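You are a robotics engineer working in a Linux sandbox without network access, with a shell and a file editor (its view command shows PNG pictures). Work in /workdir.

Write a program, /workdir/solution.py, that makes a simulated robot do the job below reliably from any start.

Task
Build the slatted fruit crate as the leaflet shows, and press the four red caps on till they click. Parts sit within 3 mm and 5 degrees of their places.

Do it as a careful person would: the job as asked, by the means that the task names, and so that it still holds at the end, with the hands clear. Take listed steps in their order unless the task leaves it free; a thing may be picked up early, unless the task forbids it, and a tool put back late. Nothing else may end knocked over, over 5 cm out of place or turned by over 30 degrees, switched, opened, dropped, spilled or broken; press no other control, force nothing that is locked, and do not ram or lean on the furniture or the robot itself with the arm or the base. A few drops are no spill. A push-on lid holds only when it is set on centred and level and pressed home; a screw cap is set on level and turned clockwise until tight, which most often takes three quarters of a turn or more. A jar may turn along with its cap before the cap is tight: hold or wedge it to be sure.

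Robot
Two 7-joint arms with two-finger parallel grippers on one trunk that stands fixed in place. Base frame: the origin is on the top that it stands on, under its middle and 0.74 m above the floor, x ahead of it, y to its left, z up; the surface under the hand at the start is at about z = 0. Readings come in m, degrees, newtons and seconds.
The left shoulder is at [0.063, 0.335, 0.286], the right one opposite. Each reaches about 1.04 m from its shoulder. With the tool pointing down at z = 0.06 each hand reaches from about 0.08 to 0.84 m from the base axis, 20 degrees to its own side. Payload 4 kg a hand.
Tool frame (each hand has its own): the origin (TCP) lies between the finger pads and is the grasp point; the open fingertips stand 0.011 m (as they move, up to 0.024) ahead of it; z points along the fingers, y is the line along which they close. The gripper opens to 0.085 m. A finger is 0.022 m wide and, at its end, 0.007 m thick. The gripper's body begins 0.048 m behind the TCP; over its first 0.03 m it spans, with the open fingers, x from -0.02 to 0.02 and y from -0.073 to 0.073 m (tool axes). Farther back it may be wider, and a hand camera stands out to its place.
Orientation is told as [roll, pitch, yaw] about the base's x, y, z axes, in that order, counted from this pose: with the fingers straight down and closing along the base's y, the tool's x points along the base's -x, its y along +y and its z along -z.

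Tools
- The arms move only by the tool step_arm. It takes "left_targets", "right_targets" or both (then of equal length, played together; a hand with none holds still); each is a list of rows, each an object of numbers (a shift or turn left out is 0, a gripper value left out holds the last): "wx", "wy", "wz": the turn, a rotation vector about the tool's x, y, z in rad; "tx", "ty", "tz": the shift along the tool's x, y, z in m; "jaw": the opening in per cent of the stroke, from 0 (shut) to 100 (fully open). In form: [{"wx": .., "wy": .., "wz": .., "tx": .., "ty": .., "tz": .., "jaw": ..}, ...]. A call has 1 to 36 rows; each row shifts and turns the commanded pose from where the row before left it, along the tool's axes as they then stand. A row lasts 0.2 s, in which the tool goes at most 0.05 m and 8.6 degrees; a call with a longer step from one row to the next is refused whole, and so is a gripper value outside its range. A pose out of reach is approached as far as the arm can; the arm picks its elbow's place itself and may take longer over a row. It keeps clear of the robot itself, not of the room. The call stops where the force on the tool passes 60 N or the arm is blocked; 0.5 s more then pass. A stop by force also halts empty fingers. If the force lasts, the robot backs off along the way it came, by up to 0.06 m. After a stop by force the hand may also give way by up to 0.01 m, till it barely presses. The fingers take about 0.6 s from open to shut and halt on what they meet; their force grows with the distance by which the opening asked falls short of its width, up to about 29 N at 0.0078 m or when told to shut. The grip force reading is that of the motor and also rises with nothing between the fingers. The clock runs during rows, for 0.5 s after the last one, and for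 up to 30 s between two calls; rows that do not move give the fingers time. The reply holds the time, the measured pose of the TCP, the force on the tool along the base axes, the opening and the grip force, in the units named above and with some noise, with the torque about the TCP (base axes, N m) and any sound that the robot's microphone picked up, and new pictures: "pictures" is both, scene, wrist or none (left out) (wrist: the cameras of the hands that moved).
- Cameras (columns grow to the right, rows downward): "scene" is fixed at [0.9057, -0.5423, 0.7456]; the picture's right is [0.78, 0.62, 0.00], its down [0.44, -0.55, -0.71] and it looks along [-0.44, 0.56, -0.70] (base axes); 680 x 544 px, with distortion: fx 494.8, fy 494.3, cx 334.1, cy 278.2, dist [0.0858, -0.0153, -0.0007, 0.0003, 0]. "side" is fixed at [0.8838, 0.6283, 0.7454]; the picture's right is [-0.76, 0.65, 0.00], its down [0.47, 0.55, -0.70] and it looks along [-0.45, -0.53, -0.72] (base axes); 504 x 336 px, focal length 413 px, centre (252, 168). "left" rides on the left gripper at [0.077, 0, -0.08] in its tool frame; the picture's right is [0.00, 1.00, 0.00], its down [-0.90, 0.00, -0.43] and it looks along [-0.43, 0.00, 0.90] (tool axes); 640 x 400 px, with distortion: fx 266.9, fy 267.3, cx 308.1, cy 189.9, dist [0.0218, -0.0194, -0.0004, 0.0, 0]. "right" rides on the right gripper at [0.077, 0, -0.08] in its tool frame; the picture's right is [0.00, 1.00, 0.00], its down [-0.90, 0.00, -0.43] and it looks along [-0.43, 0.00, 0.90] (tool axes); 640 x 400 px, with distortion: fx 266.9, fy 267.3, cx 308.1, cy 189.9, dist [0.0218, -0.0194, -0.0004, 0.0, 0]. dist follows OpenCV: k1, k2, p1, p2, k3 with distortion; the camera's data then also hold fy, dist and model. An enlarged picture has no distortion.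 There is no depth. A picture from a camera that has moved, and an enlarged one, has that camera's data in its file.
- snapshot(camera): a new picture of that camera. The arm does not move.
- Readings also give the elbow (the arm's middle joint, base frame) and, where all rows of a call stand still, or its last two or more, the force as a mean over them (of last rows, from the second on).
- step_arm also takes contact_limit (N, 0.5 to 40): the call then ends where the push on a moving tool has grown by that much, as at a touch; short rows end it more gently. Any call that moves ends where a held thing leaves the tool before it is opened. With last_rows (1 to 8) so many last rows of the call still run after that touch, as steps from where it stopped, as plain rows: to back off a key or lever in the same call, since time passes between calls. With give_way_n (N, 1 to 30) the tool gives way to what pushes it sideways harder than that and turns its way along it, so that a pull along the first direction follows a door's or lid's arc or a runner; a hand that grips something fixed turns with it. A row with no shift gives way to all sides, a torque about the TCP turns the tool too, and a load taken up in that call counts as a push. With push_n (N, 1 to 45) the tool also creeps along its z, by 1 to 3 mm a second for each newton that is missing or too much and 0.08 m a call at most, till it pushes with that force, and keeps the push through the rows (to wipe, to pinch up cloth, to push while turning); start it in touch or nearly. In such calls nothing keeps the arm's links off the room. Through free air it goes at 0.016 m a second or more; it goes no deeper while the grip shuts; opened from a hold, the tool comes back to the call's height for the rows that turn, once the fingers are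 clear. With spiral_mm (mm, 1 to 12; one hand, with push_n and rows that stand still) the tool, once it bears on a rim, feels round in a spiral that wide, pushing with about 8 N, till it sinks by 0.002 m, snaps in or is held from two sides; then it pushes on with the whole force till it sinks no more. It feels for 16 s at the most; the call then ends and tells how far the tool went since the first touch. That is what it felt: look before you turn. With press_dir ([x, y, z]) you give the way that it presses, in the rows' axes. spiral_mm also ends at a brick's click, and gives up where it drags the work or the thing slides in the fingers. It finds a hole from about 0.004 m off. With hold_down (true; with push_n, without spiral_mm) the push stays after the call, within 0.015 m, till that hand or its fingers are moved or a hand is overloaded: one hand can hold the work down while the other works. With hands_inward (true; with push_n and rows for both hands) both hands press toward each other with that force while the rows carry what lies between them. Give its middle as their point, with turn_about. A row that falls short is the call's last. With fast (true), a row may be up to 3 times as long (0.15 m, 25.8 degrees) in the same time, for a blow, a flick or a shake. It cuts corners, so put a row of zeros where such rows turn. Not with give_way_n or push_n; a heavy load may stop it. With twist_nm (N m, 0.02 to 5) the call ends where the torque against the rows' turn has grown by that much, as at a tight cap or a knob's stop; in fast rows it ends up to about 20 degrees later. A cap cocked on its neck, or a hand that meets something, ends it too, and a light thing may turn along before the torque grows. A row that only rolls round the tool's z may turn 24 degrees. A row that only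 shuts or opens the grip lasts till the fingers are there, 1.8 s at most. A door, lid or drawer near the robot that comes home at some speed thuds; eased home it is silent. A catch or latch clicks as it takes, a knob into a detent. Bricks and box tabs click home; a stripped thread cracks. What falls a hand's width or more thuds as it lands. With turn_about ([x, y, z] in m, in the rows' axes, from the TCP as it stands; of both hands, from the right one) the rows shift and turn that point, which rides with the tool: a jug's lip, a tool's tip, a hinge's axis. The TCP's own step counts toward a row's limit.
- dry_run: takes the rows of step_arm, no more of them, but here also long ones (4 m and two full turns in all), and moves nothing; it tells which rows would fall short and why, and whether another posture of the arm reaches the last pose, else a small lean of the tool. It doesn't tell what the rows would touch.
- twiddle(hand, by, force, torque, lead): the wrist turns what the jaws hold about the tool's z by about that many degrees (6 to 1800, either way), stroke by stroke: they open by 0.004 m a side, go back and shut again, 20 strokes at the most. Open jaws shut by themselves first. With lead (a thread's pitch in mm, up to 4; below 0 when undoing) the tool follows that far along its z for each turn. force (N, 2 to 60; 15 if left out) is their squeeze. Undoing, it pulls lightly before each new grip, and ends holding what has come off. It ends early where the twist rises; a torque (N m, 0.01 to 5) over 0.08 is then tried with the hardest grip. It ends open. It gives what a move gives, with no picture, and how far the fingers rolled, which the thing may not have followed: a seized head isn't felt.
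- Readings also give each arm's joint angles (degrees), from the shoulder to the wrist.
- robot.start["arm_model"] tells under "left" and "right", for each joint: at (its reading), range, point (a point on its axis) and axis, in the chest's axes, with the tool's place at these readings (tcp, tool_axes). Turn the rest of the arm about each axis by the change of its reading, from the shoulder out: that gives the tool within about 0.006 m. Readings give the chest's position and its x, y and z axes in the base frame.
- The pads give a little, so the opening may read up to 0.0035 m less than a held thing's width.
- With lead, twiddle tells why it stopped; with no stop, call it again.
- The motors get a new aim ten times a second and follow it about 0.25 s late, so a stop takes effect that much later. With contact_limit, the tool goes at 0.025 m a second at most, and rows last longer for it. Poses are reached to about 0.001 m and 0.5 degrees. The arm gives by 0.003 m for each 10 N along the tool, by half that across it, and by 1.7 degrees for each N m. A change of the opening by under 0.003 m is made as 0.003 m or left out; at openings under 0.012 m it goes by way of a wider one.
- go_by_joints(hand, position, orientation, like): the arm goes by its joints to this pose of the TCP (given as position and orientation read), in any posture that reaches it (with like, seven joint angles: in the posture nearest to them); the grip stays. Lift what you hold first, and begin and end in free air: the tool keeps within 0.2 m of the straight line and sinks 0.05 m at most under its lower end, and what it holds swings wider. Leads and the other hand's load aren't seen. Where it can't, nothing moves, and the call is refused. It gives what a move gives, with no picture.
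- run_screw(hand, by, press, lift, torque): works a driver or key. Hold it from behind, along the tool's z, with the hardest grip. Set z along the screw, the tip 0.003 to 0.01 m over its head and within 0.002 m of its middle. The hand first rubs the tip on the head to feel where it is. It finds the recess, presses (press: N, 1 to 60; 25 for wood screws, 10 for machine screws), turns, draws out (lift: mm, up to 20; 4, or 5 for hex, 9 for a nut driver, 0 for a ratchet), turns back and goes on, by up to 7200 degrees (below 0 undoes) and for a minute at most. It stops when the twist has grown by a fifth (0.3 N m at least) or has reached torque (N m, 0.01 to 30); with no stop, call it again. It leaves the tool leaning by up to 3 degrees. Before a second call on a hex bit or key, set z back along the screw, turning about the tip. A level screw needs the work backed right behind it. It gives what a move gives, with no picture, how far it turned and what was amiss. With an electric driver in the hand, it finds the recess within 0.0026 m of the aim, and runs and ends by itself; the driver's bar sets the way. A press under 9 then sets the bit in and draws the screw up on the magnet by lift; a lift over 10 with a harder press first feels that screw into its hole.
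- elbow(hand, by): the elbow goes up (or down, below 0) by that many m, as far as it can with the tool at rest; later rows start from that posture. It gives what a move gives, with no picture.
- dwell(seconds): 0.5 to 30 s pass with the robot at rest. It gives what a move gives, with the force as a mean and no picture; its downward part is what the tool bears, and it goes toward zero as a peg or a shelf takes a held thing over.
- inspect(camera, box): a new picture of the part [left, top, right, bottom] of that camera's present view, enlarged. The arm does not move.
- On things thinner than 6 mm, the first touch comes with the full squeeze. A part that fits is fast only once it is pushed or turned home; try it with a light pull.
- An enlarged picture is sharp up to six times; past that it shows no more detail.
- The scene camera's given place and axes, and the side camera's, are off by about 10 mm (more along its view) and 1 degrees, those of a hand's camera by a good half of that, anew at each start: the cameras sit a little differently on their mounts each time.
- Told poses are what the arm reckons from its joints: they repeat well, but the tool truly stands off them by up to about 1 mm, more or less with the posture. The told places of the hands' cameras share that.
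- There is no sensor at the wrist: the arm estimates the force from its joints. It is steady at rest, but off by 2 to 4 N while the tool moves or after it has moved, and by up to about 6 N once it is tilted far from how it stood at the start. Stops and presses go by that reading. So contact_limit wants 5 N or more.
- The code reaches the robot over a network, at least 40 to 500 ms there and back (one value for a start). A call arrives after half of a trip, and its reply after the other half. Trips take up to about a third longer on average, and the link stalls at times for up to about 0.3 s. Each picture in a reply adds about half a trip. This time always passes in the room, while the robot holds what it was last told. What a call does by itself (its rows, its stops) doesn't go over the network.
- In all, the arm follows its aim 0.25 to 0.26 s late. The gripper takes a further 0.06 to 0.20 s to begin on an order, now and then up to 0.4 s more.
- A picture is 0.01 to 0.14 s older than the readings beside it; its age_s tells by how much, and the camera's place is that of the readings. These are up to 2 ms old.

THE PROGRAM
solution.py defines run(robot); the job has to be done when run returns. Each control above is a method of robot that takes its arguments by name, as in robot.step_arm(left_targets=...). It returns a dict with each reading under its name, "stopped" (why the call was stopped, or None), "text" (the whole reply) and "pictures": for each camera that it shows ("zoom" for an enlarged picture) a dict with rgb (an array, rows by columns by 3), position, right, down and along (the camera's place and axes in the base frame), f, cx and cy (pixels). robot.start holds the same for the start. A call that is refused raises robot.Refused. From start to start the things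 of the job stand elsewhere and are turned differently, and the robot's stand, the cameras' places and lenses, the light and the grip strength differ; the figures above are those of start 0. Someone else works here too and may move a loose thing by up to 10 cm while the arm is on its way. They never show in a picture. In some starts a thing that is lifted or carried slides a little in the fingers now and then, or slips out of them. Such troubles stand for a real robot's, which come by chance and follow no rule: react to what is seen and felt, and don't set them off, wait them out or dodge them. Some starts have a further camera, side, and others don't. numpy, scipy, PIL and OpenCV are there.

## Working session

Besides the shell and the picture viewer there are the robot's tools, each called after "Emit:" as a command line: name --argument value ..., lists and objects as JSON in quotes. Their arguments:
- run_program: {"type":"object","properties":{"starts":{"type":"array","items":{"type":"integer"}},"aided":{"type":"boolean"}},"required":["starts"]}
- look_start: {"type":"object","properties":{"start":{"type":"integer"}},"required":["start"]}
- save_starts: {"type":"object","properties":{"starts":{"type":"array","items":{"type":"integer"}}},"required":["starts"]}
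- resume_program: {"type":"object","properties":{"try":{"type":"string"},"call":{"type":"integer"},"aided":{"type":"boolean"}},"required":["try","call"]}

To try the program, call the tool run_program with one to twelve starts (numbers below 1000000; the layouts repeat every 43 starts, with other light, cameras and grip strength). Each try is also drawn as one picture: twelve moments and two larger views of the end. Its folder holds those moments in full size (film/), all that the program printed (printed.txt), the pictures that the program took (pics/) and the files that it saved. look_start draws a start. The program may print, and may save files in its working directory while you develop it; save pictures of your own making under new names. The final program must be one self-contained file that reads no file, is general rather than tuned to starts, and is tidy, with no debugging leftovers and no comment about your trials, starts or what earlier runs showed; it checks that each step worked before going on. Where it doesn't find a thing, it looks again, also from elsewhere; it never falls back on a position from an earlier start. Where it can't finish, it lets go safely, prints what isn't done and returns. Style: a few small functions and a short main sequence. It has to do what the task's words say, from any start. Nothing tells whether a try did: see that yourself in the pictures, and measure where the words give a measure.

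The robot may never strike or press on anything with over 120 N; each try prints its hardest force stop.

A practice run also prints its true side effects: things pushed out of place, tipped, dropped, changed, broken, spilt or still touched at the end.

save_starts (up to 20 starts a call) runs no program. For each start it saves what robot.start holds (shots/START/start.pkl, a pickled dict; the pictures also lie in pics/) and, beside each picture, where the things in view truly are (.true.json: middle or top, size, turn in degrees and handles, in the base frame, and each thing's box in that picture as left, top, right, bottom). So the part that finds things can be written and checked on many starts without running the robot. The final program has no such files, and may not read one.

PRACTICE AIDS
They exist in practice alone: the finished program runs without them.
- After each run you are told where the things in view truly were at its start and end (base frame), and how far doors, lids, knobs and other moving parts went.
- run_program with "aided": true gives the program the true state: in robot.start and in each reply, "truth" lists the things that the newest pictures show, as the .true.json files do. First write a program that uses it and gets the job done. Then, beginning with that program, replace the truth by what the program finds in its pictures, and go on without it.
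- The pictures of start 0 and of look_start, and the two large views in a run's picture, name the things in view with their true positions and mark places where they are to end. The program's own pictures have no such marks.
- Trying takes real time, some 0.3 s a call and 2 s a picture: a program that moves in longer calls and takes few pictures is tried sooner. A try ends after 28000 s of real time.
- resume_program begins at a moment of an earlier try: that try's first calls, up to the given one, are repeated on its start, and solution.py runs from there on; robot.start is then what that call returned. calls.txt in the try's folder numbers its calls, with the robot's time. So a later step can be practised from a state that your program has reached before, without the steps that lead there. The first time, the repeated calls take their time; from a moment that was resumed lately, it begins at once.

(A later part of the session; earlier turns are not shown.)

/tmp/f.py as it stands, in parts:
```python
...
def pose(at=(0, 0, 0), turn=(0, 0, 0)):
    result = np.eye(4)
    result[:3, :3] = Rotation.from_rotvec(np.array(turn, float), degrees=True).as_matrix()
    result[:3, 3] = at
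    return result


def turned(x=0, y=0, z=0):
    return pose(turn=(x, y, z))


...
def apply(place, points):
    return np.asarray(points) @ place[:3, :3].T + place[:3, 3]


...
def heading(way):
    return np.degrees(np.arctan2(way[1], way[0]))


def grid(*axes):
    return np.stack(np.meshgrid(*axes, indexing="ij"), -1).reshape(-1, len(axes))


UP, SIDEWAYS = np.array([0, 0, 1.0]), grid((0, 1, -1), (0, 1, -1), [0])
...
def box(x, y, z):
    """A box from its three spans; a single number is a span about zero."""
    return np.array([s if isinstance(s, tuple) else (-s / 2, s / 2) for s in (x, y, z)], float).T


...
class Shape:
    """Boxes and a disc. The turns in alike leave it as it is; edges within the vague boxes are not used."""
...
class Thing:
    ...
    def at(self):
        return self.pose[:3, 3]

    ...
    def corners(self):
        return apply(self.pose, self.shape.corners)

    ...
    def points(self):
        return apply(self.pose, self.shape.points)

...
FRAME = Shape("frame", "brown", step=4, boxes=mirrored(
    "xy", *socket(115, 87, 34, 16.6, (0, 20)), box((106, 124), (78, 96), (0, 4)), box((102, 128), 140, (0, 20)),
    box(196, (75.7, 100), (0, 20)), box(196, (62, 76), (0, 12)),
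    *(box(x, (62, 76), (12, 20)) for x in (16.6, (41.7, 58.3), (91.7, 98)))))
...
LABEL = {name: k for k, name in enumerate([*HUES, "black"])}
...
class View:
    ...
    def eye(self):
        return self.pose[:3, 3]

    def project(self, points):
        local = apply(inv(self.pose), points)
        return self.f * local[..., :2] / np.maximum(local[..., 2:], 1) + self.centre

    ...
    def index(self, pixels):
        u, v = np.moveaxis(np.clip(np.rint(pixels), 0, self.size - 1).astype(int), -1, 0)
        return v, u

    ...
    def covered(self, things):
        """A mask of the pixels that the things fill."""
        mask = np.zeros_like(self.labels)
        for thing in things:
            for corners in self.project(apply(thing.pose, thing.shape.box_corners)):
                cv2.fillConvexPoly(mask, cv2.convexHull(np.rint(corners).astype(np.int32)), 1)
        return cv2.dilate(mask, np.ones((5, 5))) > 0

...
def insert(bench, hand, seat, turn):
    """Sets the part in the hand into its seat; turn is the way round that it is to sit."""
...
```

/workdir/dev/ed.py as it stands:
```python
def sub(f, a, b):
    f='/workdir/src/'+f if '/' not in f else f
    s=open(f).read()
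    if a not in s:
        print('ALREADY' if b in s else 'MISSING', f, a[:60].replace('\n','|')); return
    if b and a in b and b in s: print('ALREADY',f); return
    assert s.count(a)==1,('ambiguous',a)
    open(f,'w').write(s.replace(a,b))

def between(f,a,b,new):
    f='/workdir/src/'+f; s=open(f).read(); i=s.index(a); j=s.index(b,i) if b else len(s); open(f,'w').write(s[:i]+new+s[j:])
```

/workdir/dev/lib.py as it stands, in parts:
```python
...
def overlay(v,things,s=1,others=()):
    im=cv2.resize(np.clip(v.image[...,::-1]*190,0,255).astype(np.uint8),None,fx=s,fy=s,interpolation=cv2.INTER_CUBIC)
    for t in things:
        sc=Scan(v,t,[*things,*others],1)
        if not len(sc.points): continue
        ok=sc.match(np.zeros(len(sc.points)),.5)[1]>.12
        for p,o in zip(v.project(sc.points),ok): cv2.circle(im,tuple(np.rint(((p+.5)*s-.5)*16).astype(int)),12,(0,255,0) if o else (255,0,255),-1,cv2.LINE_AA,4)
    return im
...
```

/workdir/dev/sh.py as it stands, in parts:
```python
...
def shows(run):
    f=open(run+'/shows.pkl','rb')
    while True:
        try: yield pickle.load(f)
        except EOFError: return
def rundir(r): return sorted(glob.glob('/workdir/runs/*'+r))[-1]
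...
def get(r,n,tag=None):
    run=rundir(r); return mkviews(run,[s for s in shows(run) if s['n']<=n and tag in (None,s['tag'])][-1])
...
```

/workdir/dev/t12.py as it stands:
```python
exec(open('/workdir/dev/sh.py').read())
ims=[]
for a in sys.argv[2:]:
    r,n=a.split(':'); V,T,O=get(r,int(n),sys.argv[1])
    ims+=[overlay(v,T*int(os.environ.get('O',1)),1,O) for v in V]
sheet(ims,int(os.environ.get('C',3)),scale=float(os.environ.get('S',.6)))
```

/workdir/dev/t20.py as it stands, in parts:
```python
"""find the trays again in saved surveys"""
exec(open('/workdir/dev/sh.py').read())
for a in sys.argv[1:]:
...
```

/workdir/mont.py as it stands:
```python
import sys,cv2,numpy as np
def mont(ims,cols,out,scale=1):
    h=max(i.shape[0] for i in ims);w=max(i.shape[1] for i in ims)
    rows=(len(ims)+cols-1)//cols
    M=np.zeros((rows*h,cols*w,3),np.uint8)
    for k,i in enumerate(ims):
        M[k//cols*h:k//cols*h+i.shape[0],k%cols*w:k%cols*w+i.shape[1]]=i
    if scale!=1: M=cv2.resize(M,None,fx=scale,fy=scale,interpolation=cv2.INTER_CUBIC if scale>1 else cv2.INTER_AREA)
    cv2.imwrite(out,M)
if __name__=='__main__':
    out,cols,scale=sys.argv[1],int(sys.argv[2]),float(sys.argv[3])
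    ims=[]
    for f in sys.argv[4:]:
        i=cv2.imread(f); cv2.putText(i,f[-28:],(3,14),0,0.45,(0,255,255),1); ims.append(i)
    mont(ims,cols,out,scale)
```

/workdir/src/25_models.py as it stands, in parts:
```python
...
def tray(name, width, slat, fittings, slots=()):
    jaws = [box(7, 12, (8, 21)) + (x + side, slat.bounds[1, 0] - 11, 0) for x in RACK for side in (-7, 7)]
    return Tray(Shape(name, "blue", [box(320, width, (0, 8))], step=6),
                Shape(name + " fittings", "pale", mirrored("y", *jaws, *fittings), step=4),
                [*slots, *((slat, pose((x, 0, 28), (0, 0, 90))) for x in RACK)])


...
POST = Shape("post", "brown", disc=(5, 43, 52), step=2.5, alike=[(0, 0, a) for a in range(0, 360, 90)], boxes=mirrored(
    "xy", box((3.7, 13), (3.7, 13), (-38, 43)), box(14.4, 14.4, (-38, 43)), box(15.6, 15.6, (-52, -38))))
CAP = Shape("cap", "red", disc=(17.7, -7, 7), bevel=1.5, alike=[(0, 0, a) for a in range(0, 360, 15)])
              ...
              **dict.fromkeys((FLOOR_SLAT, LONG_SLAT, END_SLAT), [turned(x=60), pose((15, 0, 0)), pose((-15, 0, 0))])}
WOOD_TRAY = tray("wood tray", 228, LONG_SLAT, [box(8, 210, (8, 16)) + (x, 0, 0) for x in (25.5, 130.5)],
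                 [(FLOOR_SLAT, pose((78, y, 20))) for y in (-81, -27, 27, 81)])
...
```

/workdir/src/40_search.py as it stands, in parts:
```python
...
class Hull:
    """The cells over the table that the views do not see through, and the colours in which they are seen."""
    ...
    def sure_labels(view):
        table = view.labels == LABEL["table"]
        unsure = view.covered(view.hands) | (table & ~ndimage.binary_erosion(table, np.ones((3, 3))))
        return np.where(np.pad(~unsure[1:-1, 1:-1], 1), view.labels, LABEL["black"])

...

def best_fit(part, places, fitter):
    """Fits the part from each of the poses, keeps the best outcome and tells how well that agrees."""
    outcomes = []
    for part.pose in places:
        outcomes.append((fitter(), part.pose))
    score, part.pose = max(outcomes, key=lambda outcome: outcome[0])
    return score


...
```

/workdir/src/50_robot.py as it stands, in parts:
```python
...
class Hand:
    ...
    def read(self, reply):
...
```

View /workdir/v/a.png

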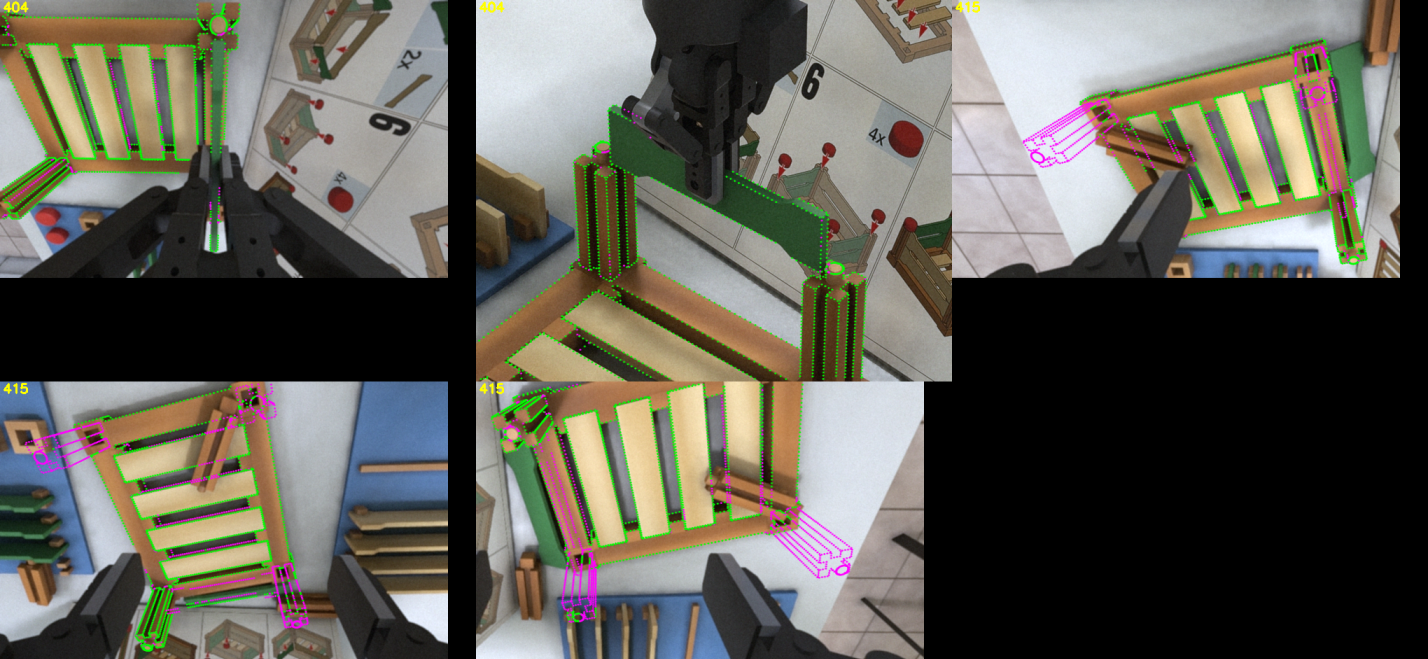

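```bash
cd /workdir && export OMP_NUM_THREADS=1 && S=0.66 python3 dev/t12.py close 032_start95:341 032_start96:615 032_start99:550; W=150 ./L 032_start95 341 430 'recog|check|calib|tray|scene|found'; W=150 ./L 032_start96 615 905 'recog|check|calib|tray|scene|found|SETB'; W=150 ./L 032_start99 550 640 'recog|check|calib|tray|scene|found|SETB'
```

```text
[341] MAKE ROOM by sliding post [366.01 228.72 18.12] [-45. 21. 0.] [366.03 228.72 60.11] 82.62 [-0. -0.]
[343] jaw right 0.0 [-1.1 3.5 -2.3]
[346] lower 16 [0.8 -0.11 -2.7 ] [0.2 0.8 5.5]
[346] slid [366.4 229.3 58.2] [0.2 0.8 5.5]
[347] SETBACK there is no way to get a post to its seat
 0.67 0.48 0.55 0.67 1.12]
[381] MAKE ROOM by sliding post [365.95 228.7 17.88] [-45. 21. 0.] [365.96 228.7 59.89] -97.23 [-0. 0.]
[382] jaw left 0.0 [-0.3 -1. -0.4]
[385] reply stopped in row 14 (left hand): contact
[385] lower 16 [-0.34 -0.41 -6.4 ] [0.4 0.5 0.4]
[386] slid [322. 248.8 50.7] [1.9 -0.6 8.6]
[387] SETBACK there is no way to get a post to its seat
 0.68 0.5 0.57 0.68 1.12]
[421] MAKE ROOM by sliding post [337.05 238.19 15.01] [-24. 15. 0.] [367.72 240.85 55.2 ] -8.01 [-14.85 2.09]
[422] jaw left 0.0 [1.2 0.8 -0.3]
[425] reply stopped in row 17 (left hand): contact
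[425] lower 16 [0.14 0.53 -3.27] [0.5 -0.9 0.8]
[426] slid [345.1 253.2 49.9] [2.4 -0.8 5.9]
[427] SETBACK there is no way to get a post to its seat
[615] MAKE ROOM by sliding long slat [462.85 -231.96 8.15] [-45. -21. 0.] [462.85 -231.96 39.38] 79.41 [-0. -0.]
[616] jaw right 0.0 [2.4 0.3 -0.4]
[619] lower 16 [0.01 0.1 -1.9 ] [2.2 -0.2 2.6]
[619] slid [463.1 -231.7 35.1] [2.2 -0.2 2.6]
[655] MAKE ROOM by sliding long slat [462.65 -232.26 7.95] [-39. -21. 0.] [462.65 -232.26 38.85] -100.61 [0. 0.]
[656] jaw right 0.0 [1.4 -0.7 -1.1]
[659] lower 16 [0.57 -0.21 -2.1 ] [-0.6 0.9 1.6]
[659] slid [462.9 -233. 35.2] [-0.6 0.9 1.6]
[686] ELBOW left [329.9 407. 599.1]
[696] MAKE ROOM by sliding long slat [462.31 -232.39 7.54] [-39. -21. 0.] [461.03 -239.18 38.42] -10.67 [14.74 -2.78]
[697] jaw right 0.0 [1.5 -0.1 0.4]
[700] lower 16 [0.16 -0.92 -2.55] [0.8 -1.9 5.6]
[700] slid [461.7 -239.8 35.3] [0.8 -1.9 5.6]
[736] MAKE ROOM by sliding long slat [462.42 -232.13 7.46] [-21. -24. 0.] [454.15 -237.83 40.27] 79.52 [12.02 -17.48]
[737] jaw right 0.0 [2.5 0.2 -0.6]
[740] reply stopped in row 19 (right hand): contact
[740] lower 16 [1.08 1.14 -1.43] [2.7 0.8 0.6]
[740] slid [453.4 -238.6 36.6] [2.7 0.8 0.6]
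[776] MAKE ROOM by sliding long slat [462.47 -231.94 7.29] [-21. -24. 0.] [468.18 -240.2 40.03] 79.66 [17.45 12.06]
[777] jaw right 0.0 [0.7 0.7 -0.1]
[780] lower 16 [1.27 -0.94 -1.11] [0.8 -0.7 5.3]
[780] slid [467.3 -238.6 37. ] [0.8 -0.7 5.3]
[797] short left [0.87 0.24 -3.02 -0.23 0.3 -0.09] [420.24 -125.54 190. ] -90.0 [18. 0.]
[817] MAKE ROOM by sliding long slat [462.25 -231.95 7.64] [-21. -24. 0.] [490.53 -244.13 39.18] -10.32 [14.76 -2.69]
[818] jaw right 0.0 [1.6 0.3 -1.3]
[821] reply stopped in row 18 (right hand): contact
[821] lower 16 [0.2 -0.85 -3.09] [1.6 -0.6 1. ]
[822] slid [472.6 -266.5 36. ] [4.2 2. 6.9]
[858] MAKE ROOM by sliding long slat [447.29 -256.39 7.4 ] [-24. 0. 0.] [447.29 -256.39 37.82] 1.24 [-0. -0.]
[859] jaw right 0.0 [2.4 0.9 -0.6]
[862] reply stopped in row 18 (right hand): contact
[862] lower 16 [-0.01 0.5 -2.9 ] [0.7 0.3 0.5]
[862] slid [447.2 -257.3 34.9] [0.7 0.3 0.5]
[898] MAKE ROOM by sliding long slat [447.91 -255.26 7.39] [-27. -3. 0.] [447.91 -255.26 37.51] -88.55 [0. 0.]
[899] jaw right 0.0 [0.8 0.7 0.2]
[902] reply stopped in row 18 (right hand): contact
[902] lower 16 [0.09 0.01 -3.5 ] [1.1 0.9 0.8]
[903] slid [423. -257.8 34.4] [1.4 1.2 8.7]
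[905] UNDONE [15, 16, 17, 18, 19]
[905] end 4137 real s; cpu 582
[550] MAKE ROOM by sliding post [287.08 -196.55 13.31] [-15. -12. 0.] [293.99 -196.65 52.36] -0.91 [0.24 15. ]
[551] jaw right 0.0 [-0.3 -0.5 0.2]
[554] reply stopped in row 15 (right hand): contact
[554] lower 16 [-1.24 0.08 -6.09] [-1.2 1.4 2.1]
[555] slid [278.6 -209.8 51.8] [1.4 -0.1 7.2]
 0.61 0.77 1.12 0.58 0.61]
[592] MAKE ROOM by sliding green slat [302.37 -86.72 8.1 ] [-45. -15. 0.] [309.13 -85.24 41.54] 12.37 [-3.21 14.65]
[593] jaw right 0.0 [-1.4 0.8 1.7]
[596] lower 16 [-0.84 -0.15 -0.5 ] [0.8 0. 1.1]
[596] slid [309.1 -85.4 36.2] [0.8 0. 1.1]
 0.64 0.74 1.13 0.57 0.64]
[632] MAKE ROOM by sliding green slat [303.2 -86.15 3.43] [-24. -33. 0.] [308.84 -85.02 32.75] 11.88 [-2.51 12.46]
[634] jaw left 0.0 [0.3 -1.9 1.3]
[637] reply stopped in row 15 (left hand): contact
[637] lower 16 [-0.52 0.84 -5.63] [0.5 -1.3 3. ]
[638] slid [283.9 -118.8 31.8] [1.6 2.6 8.3]
```

View /workdir/v/a.png

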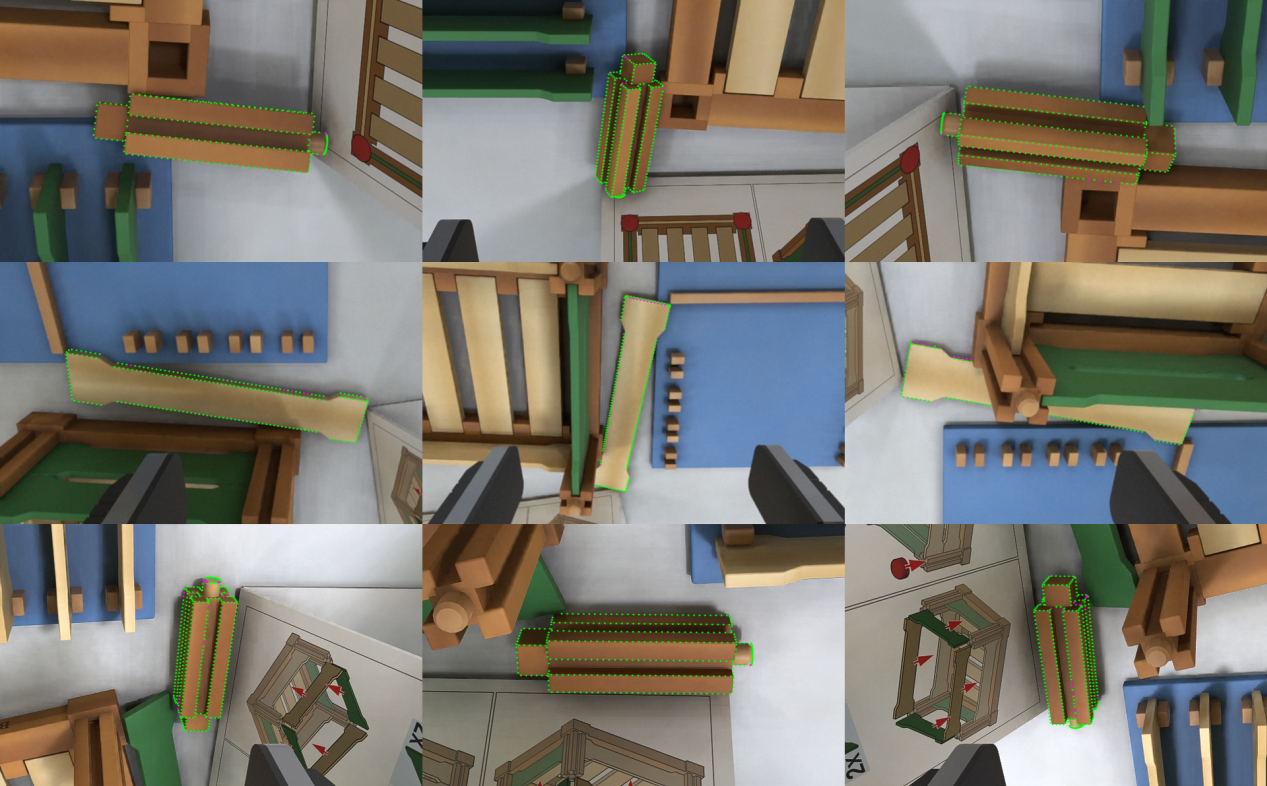

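```bash
cd /workdir && export OMP_NUM_THREADS=1 && cat > dev/t21.py <<'EOF'
"""plane sweep for the leaflet in first surveys"""
exec(open('/workdir/dev/sh.py').read())
from scipy.optimize import minimize
seen={}
for d in sorted(glob.glob('/workdir/runs/02[3568]_*')+glob.glob('/workdir/runs/03[02]_*')):
    if os.path.getsize(d+'/shows.pkl'): seen[int(d.split('start')[-1])%43]=os.path.basename(d)
ims=[]
for L,r in sorted(seen.items()):
    try: V,T,O=get(r,70 if 0 else [s['n'] for s in shows(rundir(r)) if s['tag']=='survey'][0],'survey')
    except Exception as e: print(L,r,e); continue
    V=V[:12]; fr=[t for t in T if t.shape is FRAME][0]; tr=[t for t in T if t.shape.name.endswith('tray')]
    C=np.vstack([t.corners for t in [fr]+tr]); low,high=C.min(0),C.max(0); mid=(low+high)[1]/2
    ink=[cv2.GaussianBlur(np.isin(v.labels,[LABEL[c] for c in('brown','red','green','pale')]).astype(np.float32),(0,0),1.5) for v in V]
    ok=[~v.covered([*v.hands,*T]) for v in V]
    G=grid([0],range(-260,260,4),range(4,260,4))
    def samp(p,G=G):
        P=apply(pose((p[0],mid,0),(0,0,p[1]))@turned(y=-p[2]),G); A=[];M=[]
        for v,i,o in zip(V,ink,ok):
            px=v.project(P); m=((px>3)&(px<v.size-4)).all(1); ix=v.index(px); A.append(i[ix]); M.append(m&o[ix])
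        return np.array(A),np.array(M)
    def cost(p):
        A,M=samp(p); n=M.sum(0); s=(A*M).sum(0); q=(A*A*M).sum(0)
        return -(s*s-q).sum()/((n-1)*q).sum()
    p=min(([x,y,18] for x in np.arange(low[0]-100,low[0],5) for y in (-10,0,10)),key=cost)
    res=minimize(cost,p,method='Nelder-Mead',options=dict(initial_simplex=np.array(p)+np.r_[[np.zeros(3)],3*np.eye(3)],xatol=.2,fatol=1e-3))
    A,M=samp(res.x); im=((A*M).sum(0)/np.maximum(M.sum(0),1)).reshape(130,-1); ys=np.flatnonzero((im[:,:25]>.6).sum(1)>1)*4-260
    print(L,r,'x %.0f yaw %.1f lean %.1f'%tuple(res.x),'corr %.2f'%-res.fun,'| low-x %.0f tray-x %.0f frame-x %.0f'%(low[0]-res.x[0],min(t.corners[:,0].min() for t in tr)-res.x[0],fr.corners[:,0].min()-res.x[0]),'| ink',ys.min(),ys.max(),'frame-mid %.0f'%(fr.at[1]-mid),flush=True)
EOF
timeout 570 python3 dev/t21.py; python3 mont.py v/b.png 2 0.9 shots/23/pics/*scene.png shots/23/pics/*left.png
```

```text
0 030_start86 x 299 yaw 0.1 lean 30.0 corr 0.94 | low-x 36 tray-x 36 frame-x 37 | ink -212 164 frame-mid 23
1 030_start87 x 290 yaw -2.8 lean 30.0 corr 0.94 | low-x 33 tray-x 33 frame-x 47 | ink -212 164 frame-mid 13
2 028_start45 x 292 yaw -3.7 lean 29.9 corr 0.96 | low-x 29 tray-x 29 frame-x 34 | ink -180 200 frame-mid 1
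3 032_start89 x 284 yaw 1.7 lean 28.7 corr 0.94 | low-x 44 tray-x 44 frame-x 95 | ink -112 256 frame-mid 18
4 032_start90 x 355 yaw 3.1 lean 29.4 corr 0.94 | low-x 20 tray-x 20 frame-x 38 | ink -76 256 frame-mid 19
5 030_start91 x 341 yaw 2.2 lean 29.7 corr 0.96 | low-x 43 tray-x 43 frame-x 55 | ink -176 208 frame-mid 10
6 030_start92 x 333 yaw -5.0 lean 30.1 corr 0.94 | low-x 32 tray-x 35 frame-x 32 | ink -168 212 frame-mid 35
7 030_start93 x 295 yaw -2.4 lean 29.6 corr 0.93 | low-x 37 tray-x 40 frame-x 37 | ink -156 224 frame-mid 7
8 030_start94 x 337 yaw 7.8 lean 29.6 corr 0.91 | low-x 48 tray-x 48 frame-x 53 | ink -176 188 frame-mid 8
9 032_start95 x 327 yaw 0.8 lean 30.0 corr 0.95 | low-x 25 tray-x 53 frame-x 25 | ink -196 184 frame-mid 26
10 032_start96 x 339 yaw 9.2 lean 30.2 corr 0.90 | low-x 45 tray-x 45 frame-x 64 | ink -96 256 frame-mid 25
11 032_start97 x 342 yaw 4.3 lean 30.2 corr 0.85 | low-x 35 tray-x 35 frame-x 54 | ink -216 164 frame-mid 9
12 032_start98 x 339 yaw -3.7 lean 30.2 corr 0.93 | low-x 45 tray-x 45 frame-x 57 | ink -256 108 frame-mid -17
13 032_start99 x 274 yaw -1.2 lean 29.4 corr 0.82 | low-x 29 tray-x 44 frame-x 29 | ink -160 220 frame-mid -16
14 032_start100 x 346 yaw 8.4 lean 29.7 corr 0.93 | low-x 29 tray-x 29 frame-x 58 | ink -80 256 frame-mid -1
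15 032_start101 x 283 yaw -5.7 lean 30.2 corr 0.95 | low-x 30 tray-x 30 frame-x 41 | ink -240 140 frame-mid 8
16 030_start59 x 340 yaw 8.1 lean 31.4 corr 0.96 | low-x 44 tray-x 44 frame-x 69 | ink -168 204 frame-mid -4
17 032_start103 x 351 yaw 3.5 lean 29.5 corr 0.89 | low-x 34 tray-x 34 frame-x 55 | ink -76 256 frame-mid 4
18 032_start104 x 333 yaw -8.9 lean 29.6 corr 0.89 | low-x 52 tray-x 52 frame-x 65 | ink -172 208 frame-mid 6
19 032_start105 x 343 yaw 3.3 lean 30.0 corr 0.81 | low-x 26 tray-x 42 frame-x 26 | ink -180 168 frame-mid 25
20 028_start106 x 338 yaw 4.5 lean 29.8 corr 0.94 | low-x 40 tray-x 47 frame-x 40 | ink -156 220 frame-mid 26
21 028_start64 x 286 yaw -4.8 lean 29.7 corr 0.92 | low-x 36 tray-x 49 frame-x 36 | ink -104 256 frame-mid 16
22 028_start65 x 329 yaw 1.1 lean 30.6 corr 0.96 | low-x 45 tray-x 45 frame-x 45 | ink -256 128 frame-mid 9
24 028_start67 x 347 yaw 0.1 lean 30.1 corr 0.93 | low-x 15 tray-x 15 frame-x 91 | ink -148 232 frame-mid 15
25 025_start25 x 336 yaw -6.4 lean 29.1 corr 0.97 | low-x 49 tray-x 49 frame-x 77 | ink -260 116 frame-mid -28
26 025_start26 x 324 yaw -11.5 lean 30.4 corr 0.94 | low-x 59 tray-x 60 frame-x 59 | ink -172 208 frame-mid 17
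27 028_start70 x 280 yaw -5.7 lean 30.3 corr 0.95 | low-x 55 tray-x 55 frame-x 98 | ink -216 164 frame-mid 10
28 028_start71 x 333 yaw 6.2 lean 30.1 corr 0.77 | low-x 52 tray-x 52 frame-x 79 | ink -192 188 frame-mid 18
29 030_start72 x 333 yaw -3.7 lean 29.9 corr 0.89 | low-x 38 tray-x 52 frame-x 38 | ink -240 124 frame-mid 34
```

View /workdir/v/b.png

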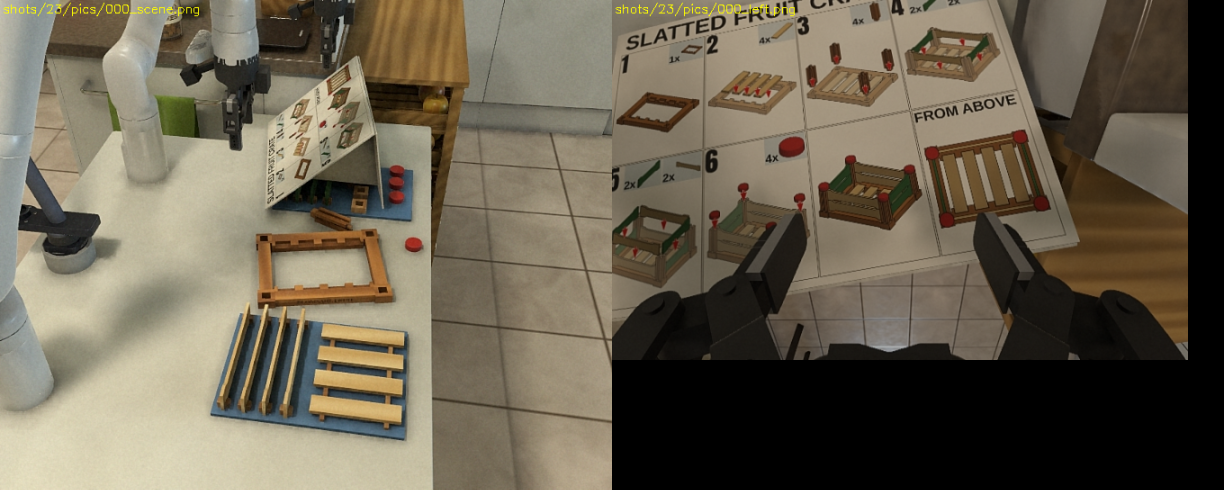

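```bash
cd /workdir && export OMP_NUM_THREADS=1 && cat > /tmp/e6.py <<'EOF'
import sys; sys.path.insert(0,'/workdir/dev')
from ed import *
sub('25_models.py','''WOOD_TRAY = tray(''','''LEAFLET = Shape("leaflet", "table", [box((-300, 0), 430, (0, 310))], step=6)
WOOD_TRAY = tray(''')
sub('40_search.py','''def best_fit(part, places, fitter):
''','''def find_leaflet(hull, known, behind):
    """The leaflet, with some room before it: it leans back where the views agree best on its coloured print."""
    plain = [LABEL[colour] for colour in ("table", "blue", "black")]
    inks = {view: ~np.isin(labels, plain) & ~view.covered(known) for view, labels in zip(hull.views, hull.labels)}
    sheet, place = apply(turned(y=-30), grid([0], range(-190, 191, 5), range(10, 240, 5))), pose(behind)

    def pairs(place):
        seen = sum(ink[view.index(view.project(apply(place, sheet)))] for view, ink in inks.items())
        return seen @ (seen - 1)

    for axes in ((range(-80, 1, 3), [0], range(-16, 17, 2)), ([0], range(-200, 201, 4), [0])):
        place = max((place @ pose((x, y, 0), yaw * UP) for x, y, yaw in product(*axes)), key=pairs)
    return Thing(LEAFLET, place @ pose((3, 0, 0), (0, -25, 0)))


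def best_fit(part, places, fitter):
''')
EOF
python3 /tmp/e6.py; cat > dev/t22.py <<'EOF'
exec(open('/workdir/dev/sh.py').read())
seen={}
for d in sorted(glob.glob('/workdir/runs/02[3568]_*')+glob.glob('/workdir/runs/03[02]_*')):
    if os.path.getsize(d+'/shows.pkl'): seen[int(d.split('start')[-1])%43]=os.path.basename(d)
ims=[]
for L,r in sorted(seen.items()):
    V,T,O=get(r,[s['n'] for s in shows(rundir(r)) if s['tag']=='survey'][0],'survey')
    V=V[:12]; fr=[t for t in T if t.shape is FRAME][0]; tr=[t for t in T if t.shape.name.endswith('tray')]
    C=np.vstack([t.corners for t in [fr]+tr]); low,high=C.min(0),C.max(0); mid=(low+high)[1]/2
    h=Hull.__new__(Hull); h.views=V; h.labels=[Hull.sure_labels(v) for v in V]; t0=time.time()
    l=find_leaflet(h,[t for t in T if t.shape not in (POST,CAP)],(low[0],mid,0)); yaw=heading(l.pose[:3,0]); dy=l.at[1]-mid
    print(L,'x %.0f yaw %.0f y %.0f'%(l.at[0]-3+np.tan(np.radians(yaw))*dy,yaw,dy),round(time.time()-t0),end=' | ',flush=True)
    v=get(r,[s['n'] for s in shows(rundir(r)) if s['tag']=='scene'][0],'scene')[0][0]
    im=overlay(v,[]); 
    for p in v.project(apply(l.pose,LEAFLET.points[LEAFLET.points[:,0]==0])): cv2.circle(im,tuple(np.rint(p).astype(int)),2,(255,0,255),-1)
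    ims.append(im)
sheet(ims[:16],4,scale=.5)
EOF
timeout 570 python3 dev/t22.py
```

```text
0 x 297 yaw 0 y -20 1 | 1 x 288 yaw -4 y -28 1 | 2 x 292 yaw -4 y 20 1 | 3 x 285 yaw 2 y 84 1 | 4 x 354 yaw 2 y 108 1 | 5 x 340 yaw 2 y 8 1 | 6 x 330 yaw -6 y 20 1 | 7 x 295 yaw -2 y 32 1 | 8 x 338 yaw 8 y 8 1 | 9 x 326 yaw 0 y 4 1 | 10 x 338 yaw 10 y 95 1 | 11 x 342 yaw 4 y -20 1 | 12 x 337 yaw -2 y -80 1 | 13 x 274 yaw -2 y 28 1 | 14 x 346 yaw 8 y 107 1 | 15 x 284 yaw -6 y -40 1 | 16 x 337 yaw 8 y 12 1 | 17 x 353 yaw 4 y 128 1 | 18 x 335 yaw -8 y 23 1 | 19 x 343 yaw 4 y -4 1 | 20 x 337 yaw 4 y 32 1 | 21 x 284 yaw -6 y 83 1 | 22 x 327 yaw 0 y -64 1 | 24 x 346 yaw 0 y 40 1 | 25 x 338 yaw -6 y -64 1 | 26 x 324 yaw -12 y 11 1 | 27 x 278 yaw -4 y -16 1 | 28 x 332 yaw 8 y 0 1 | 29 x 333 yaw -4 y -48 1 | 
```

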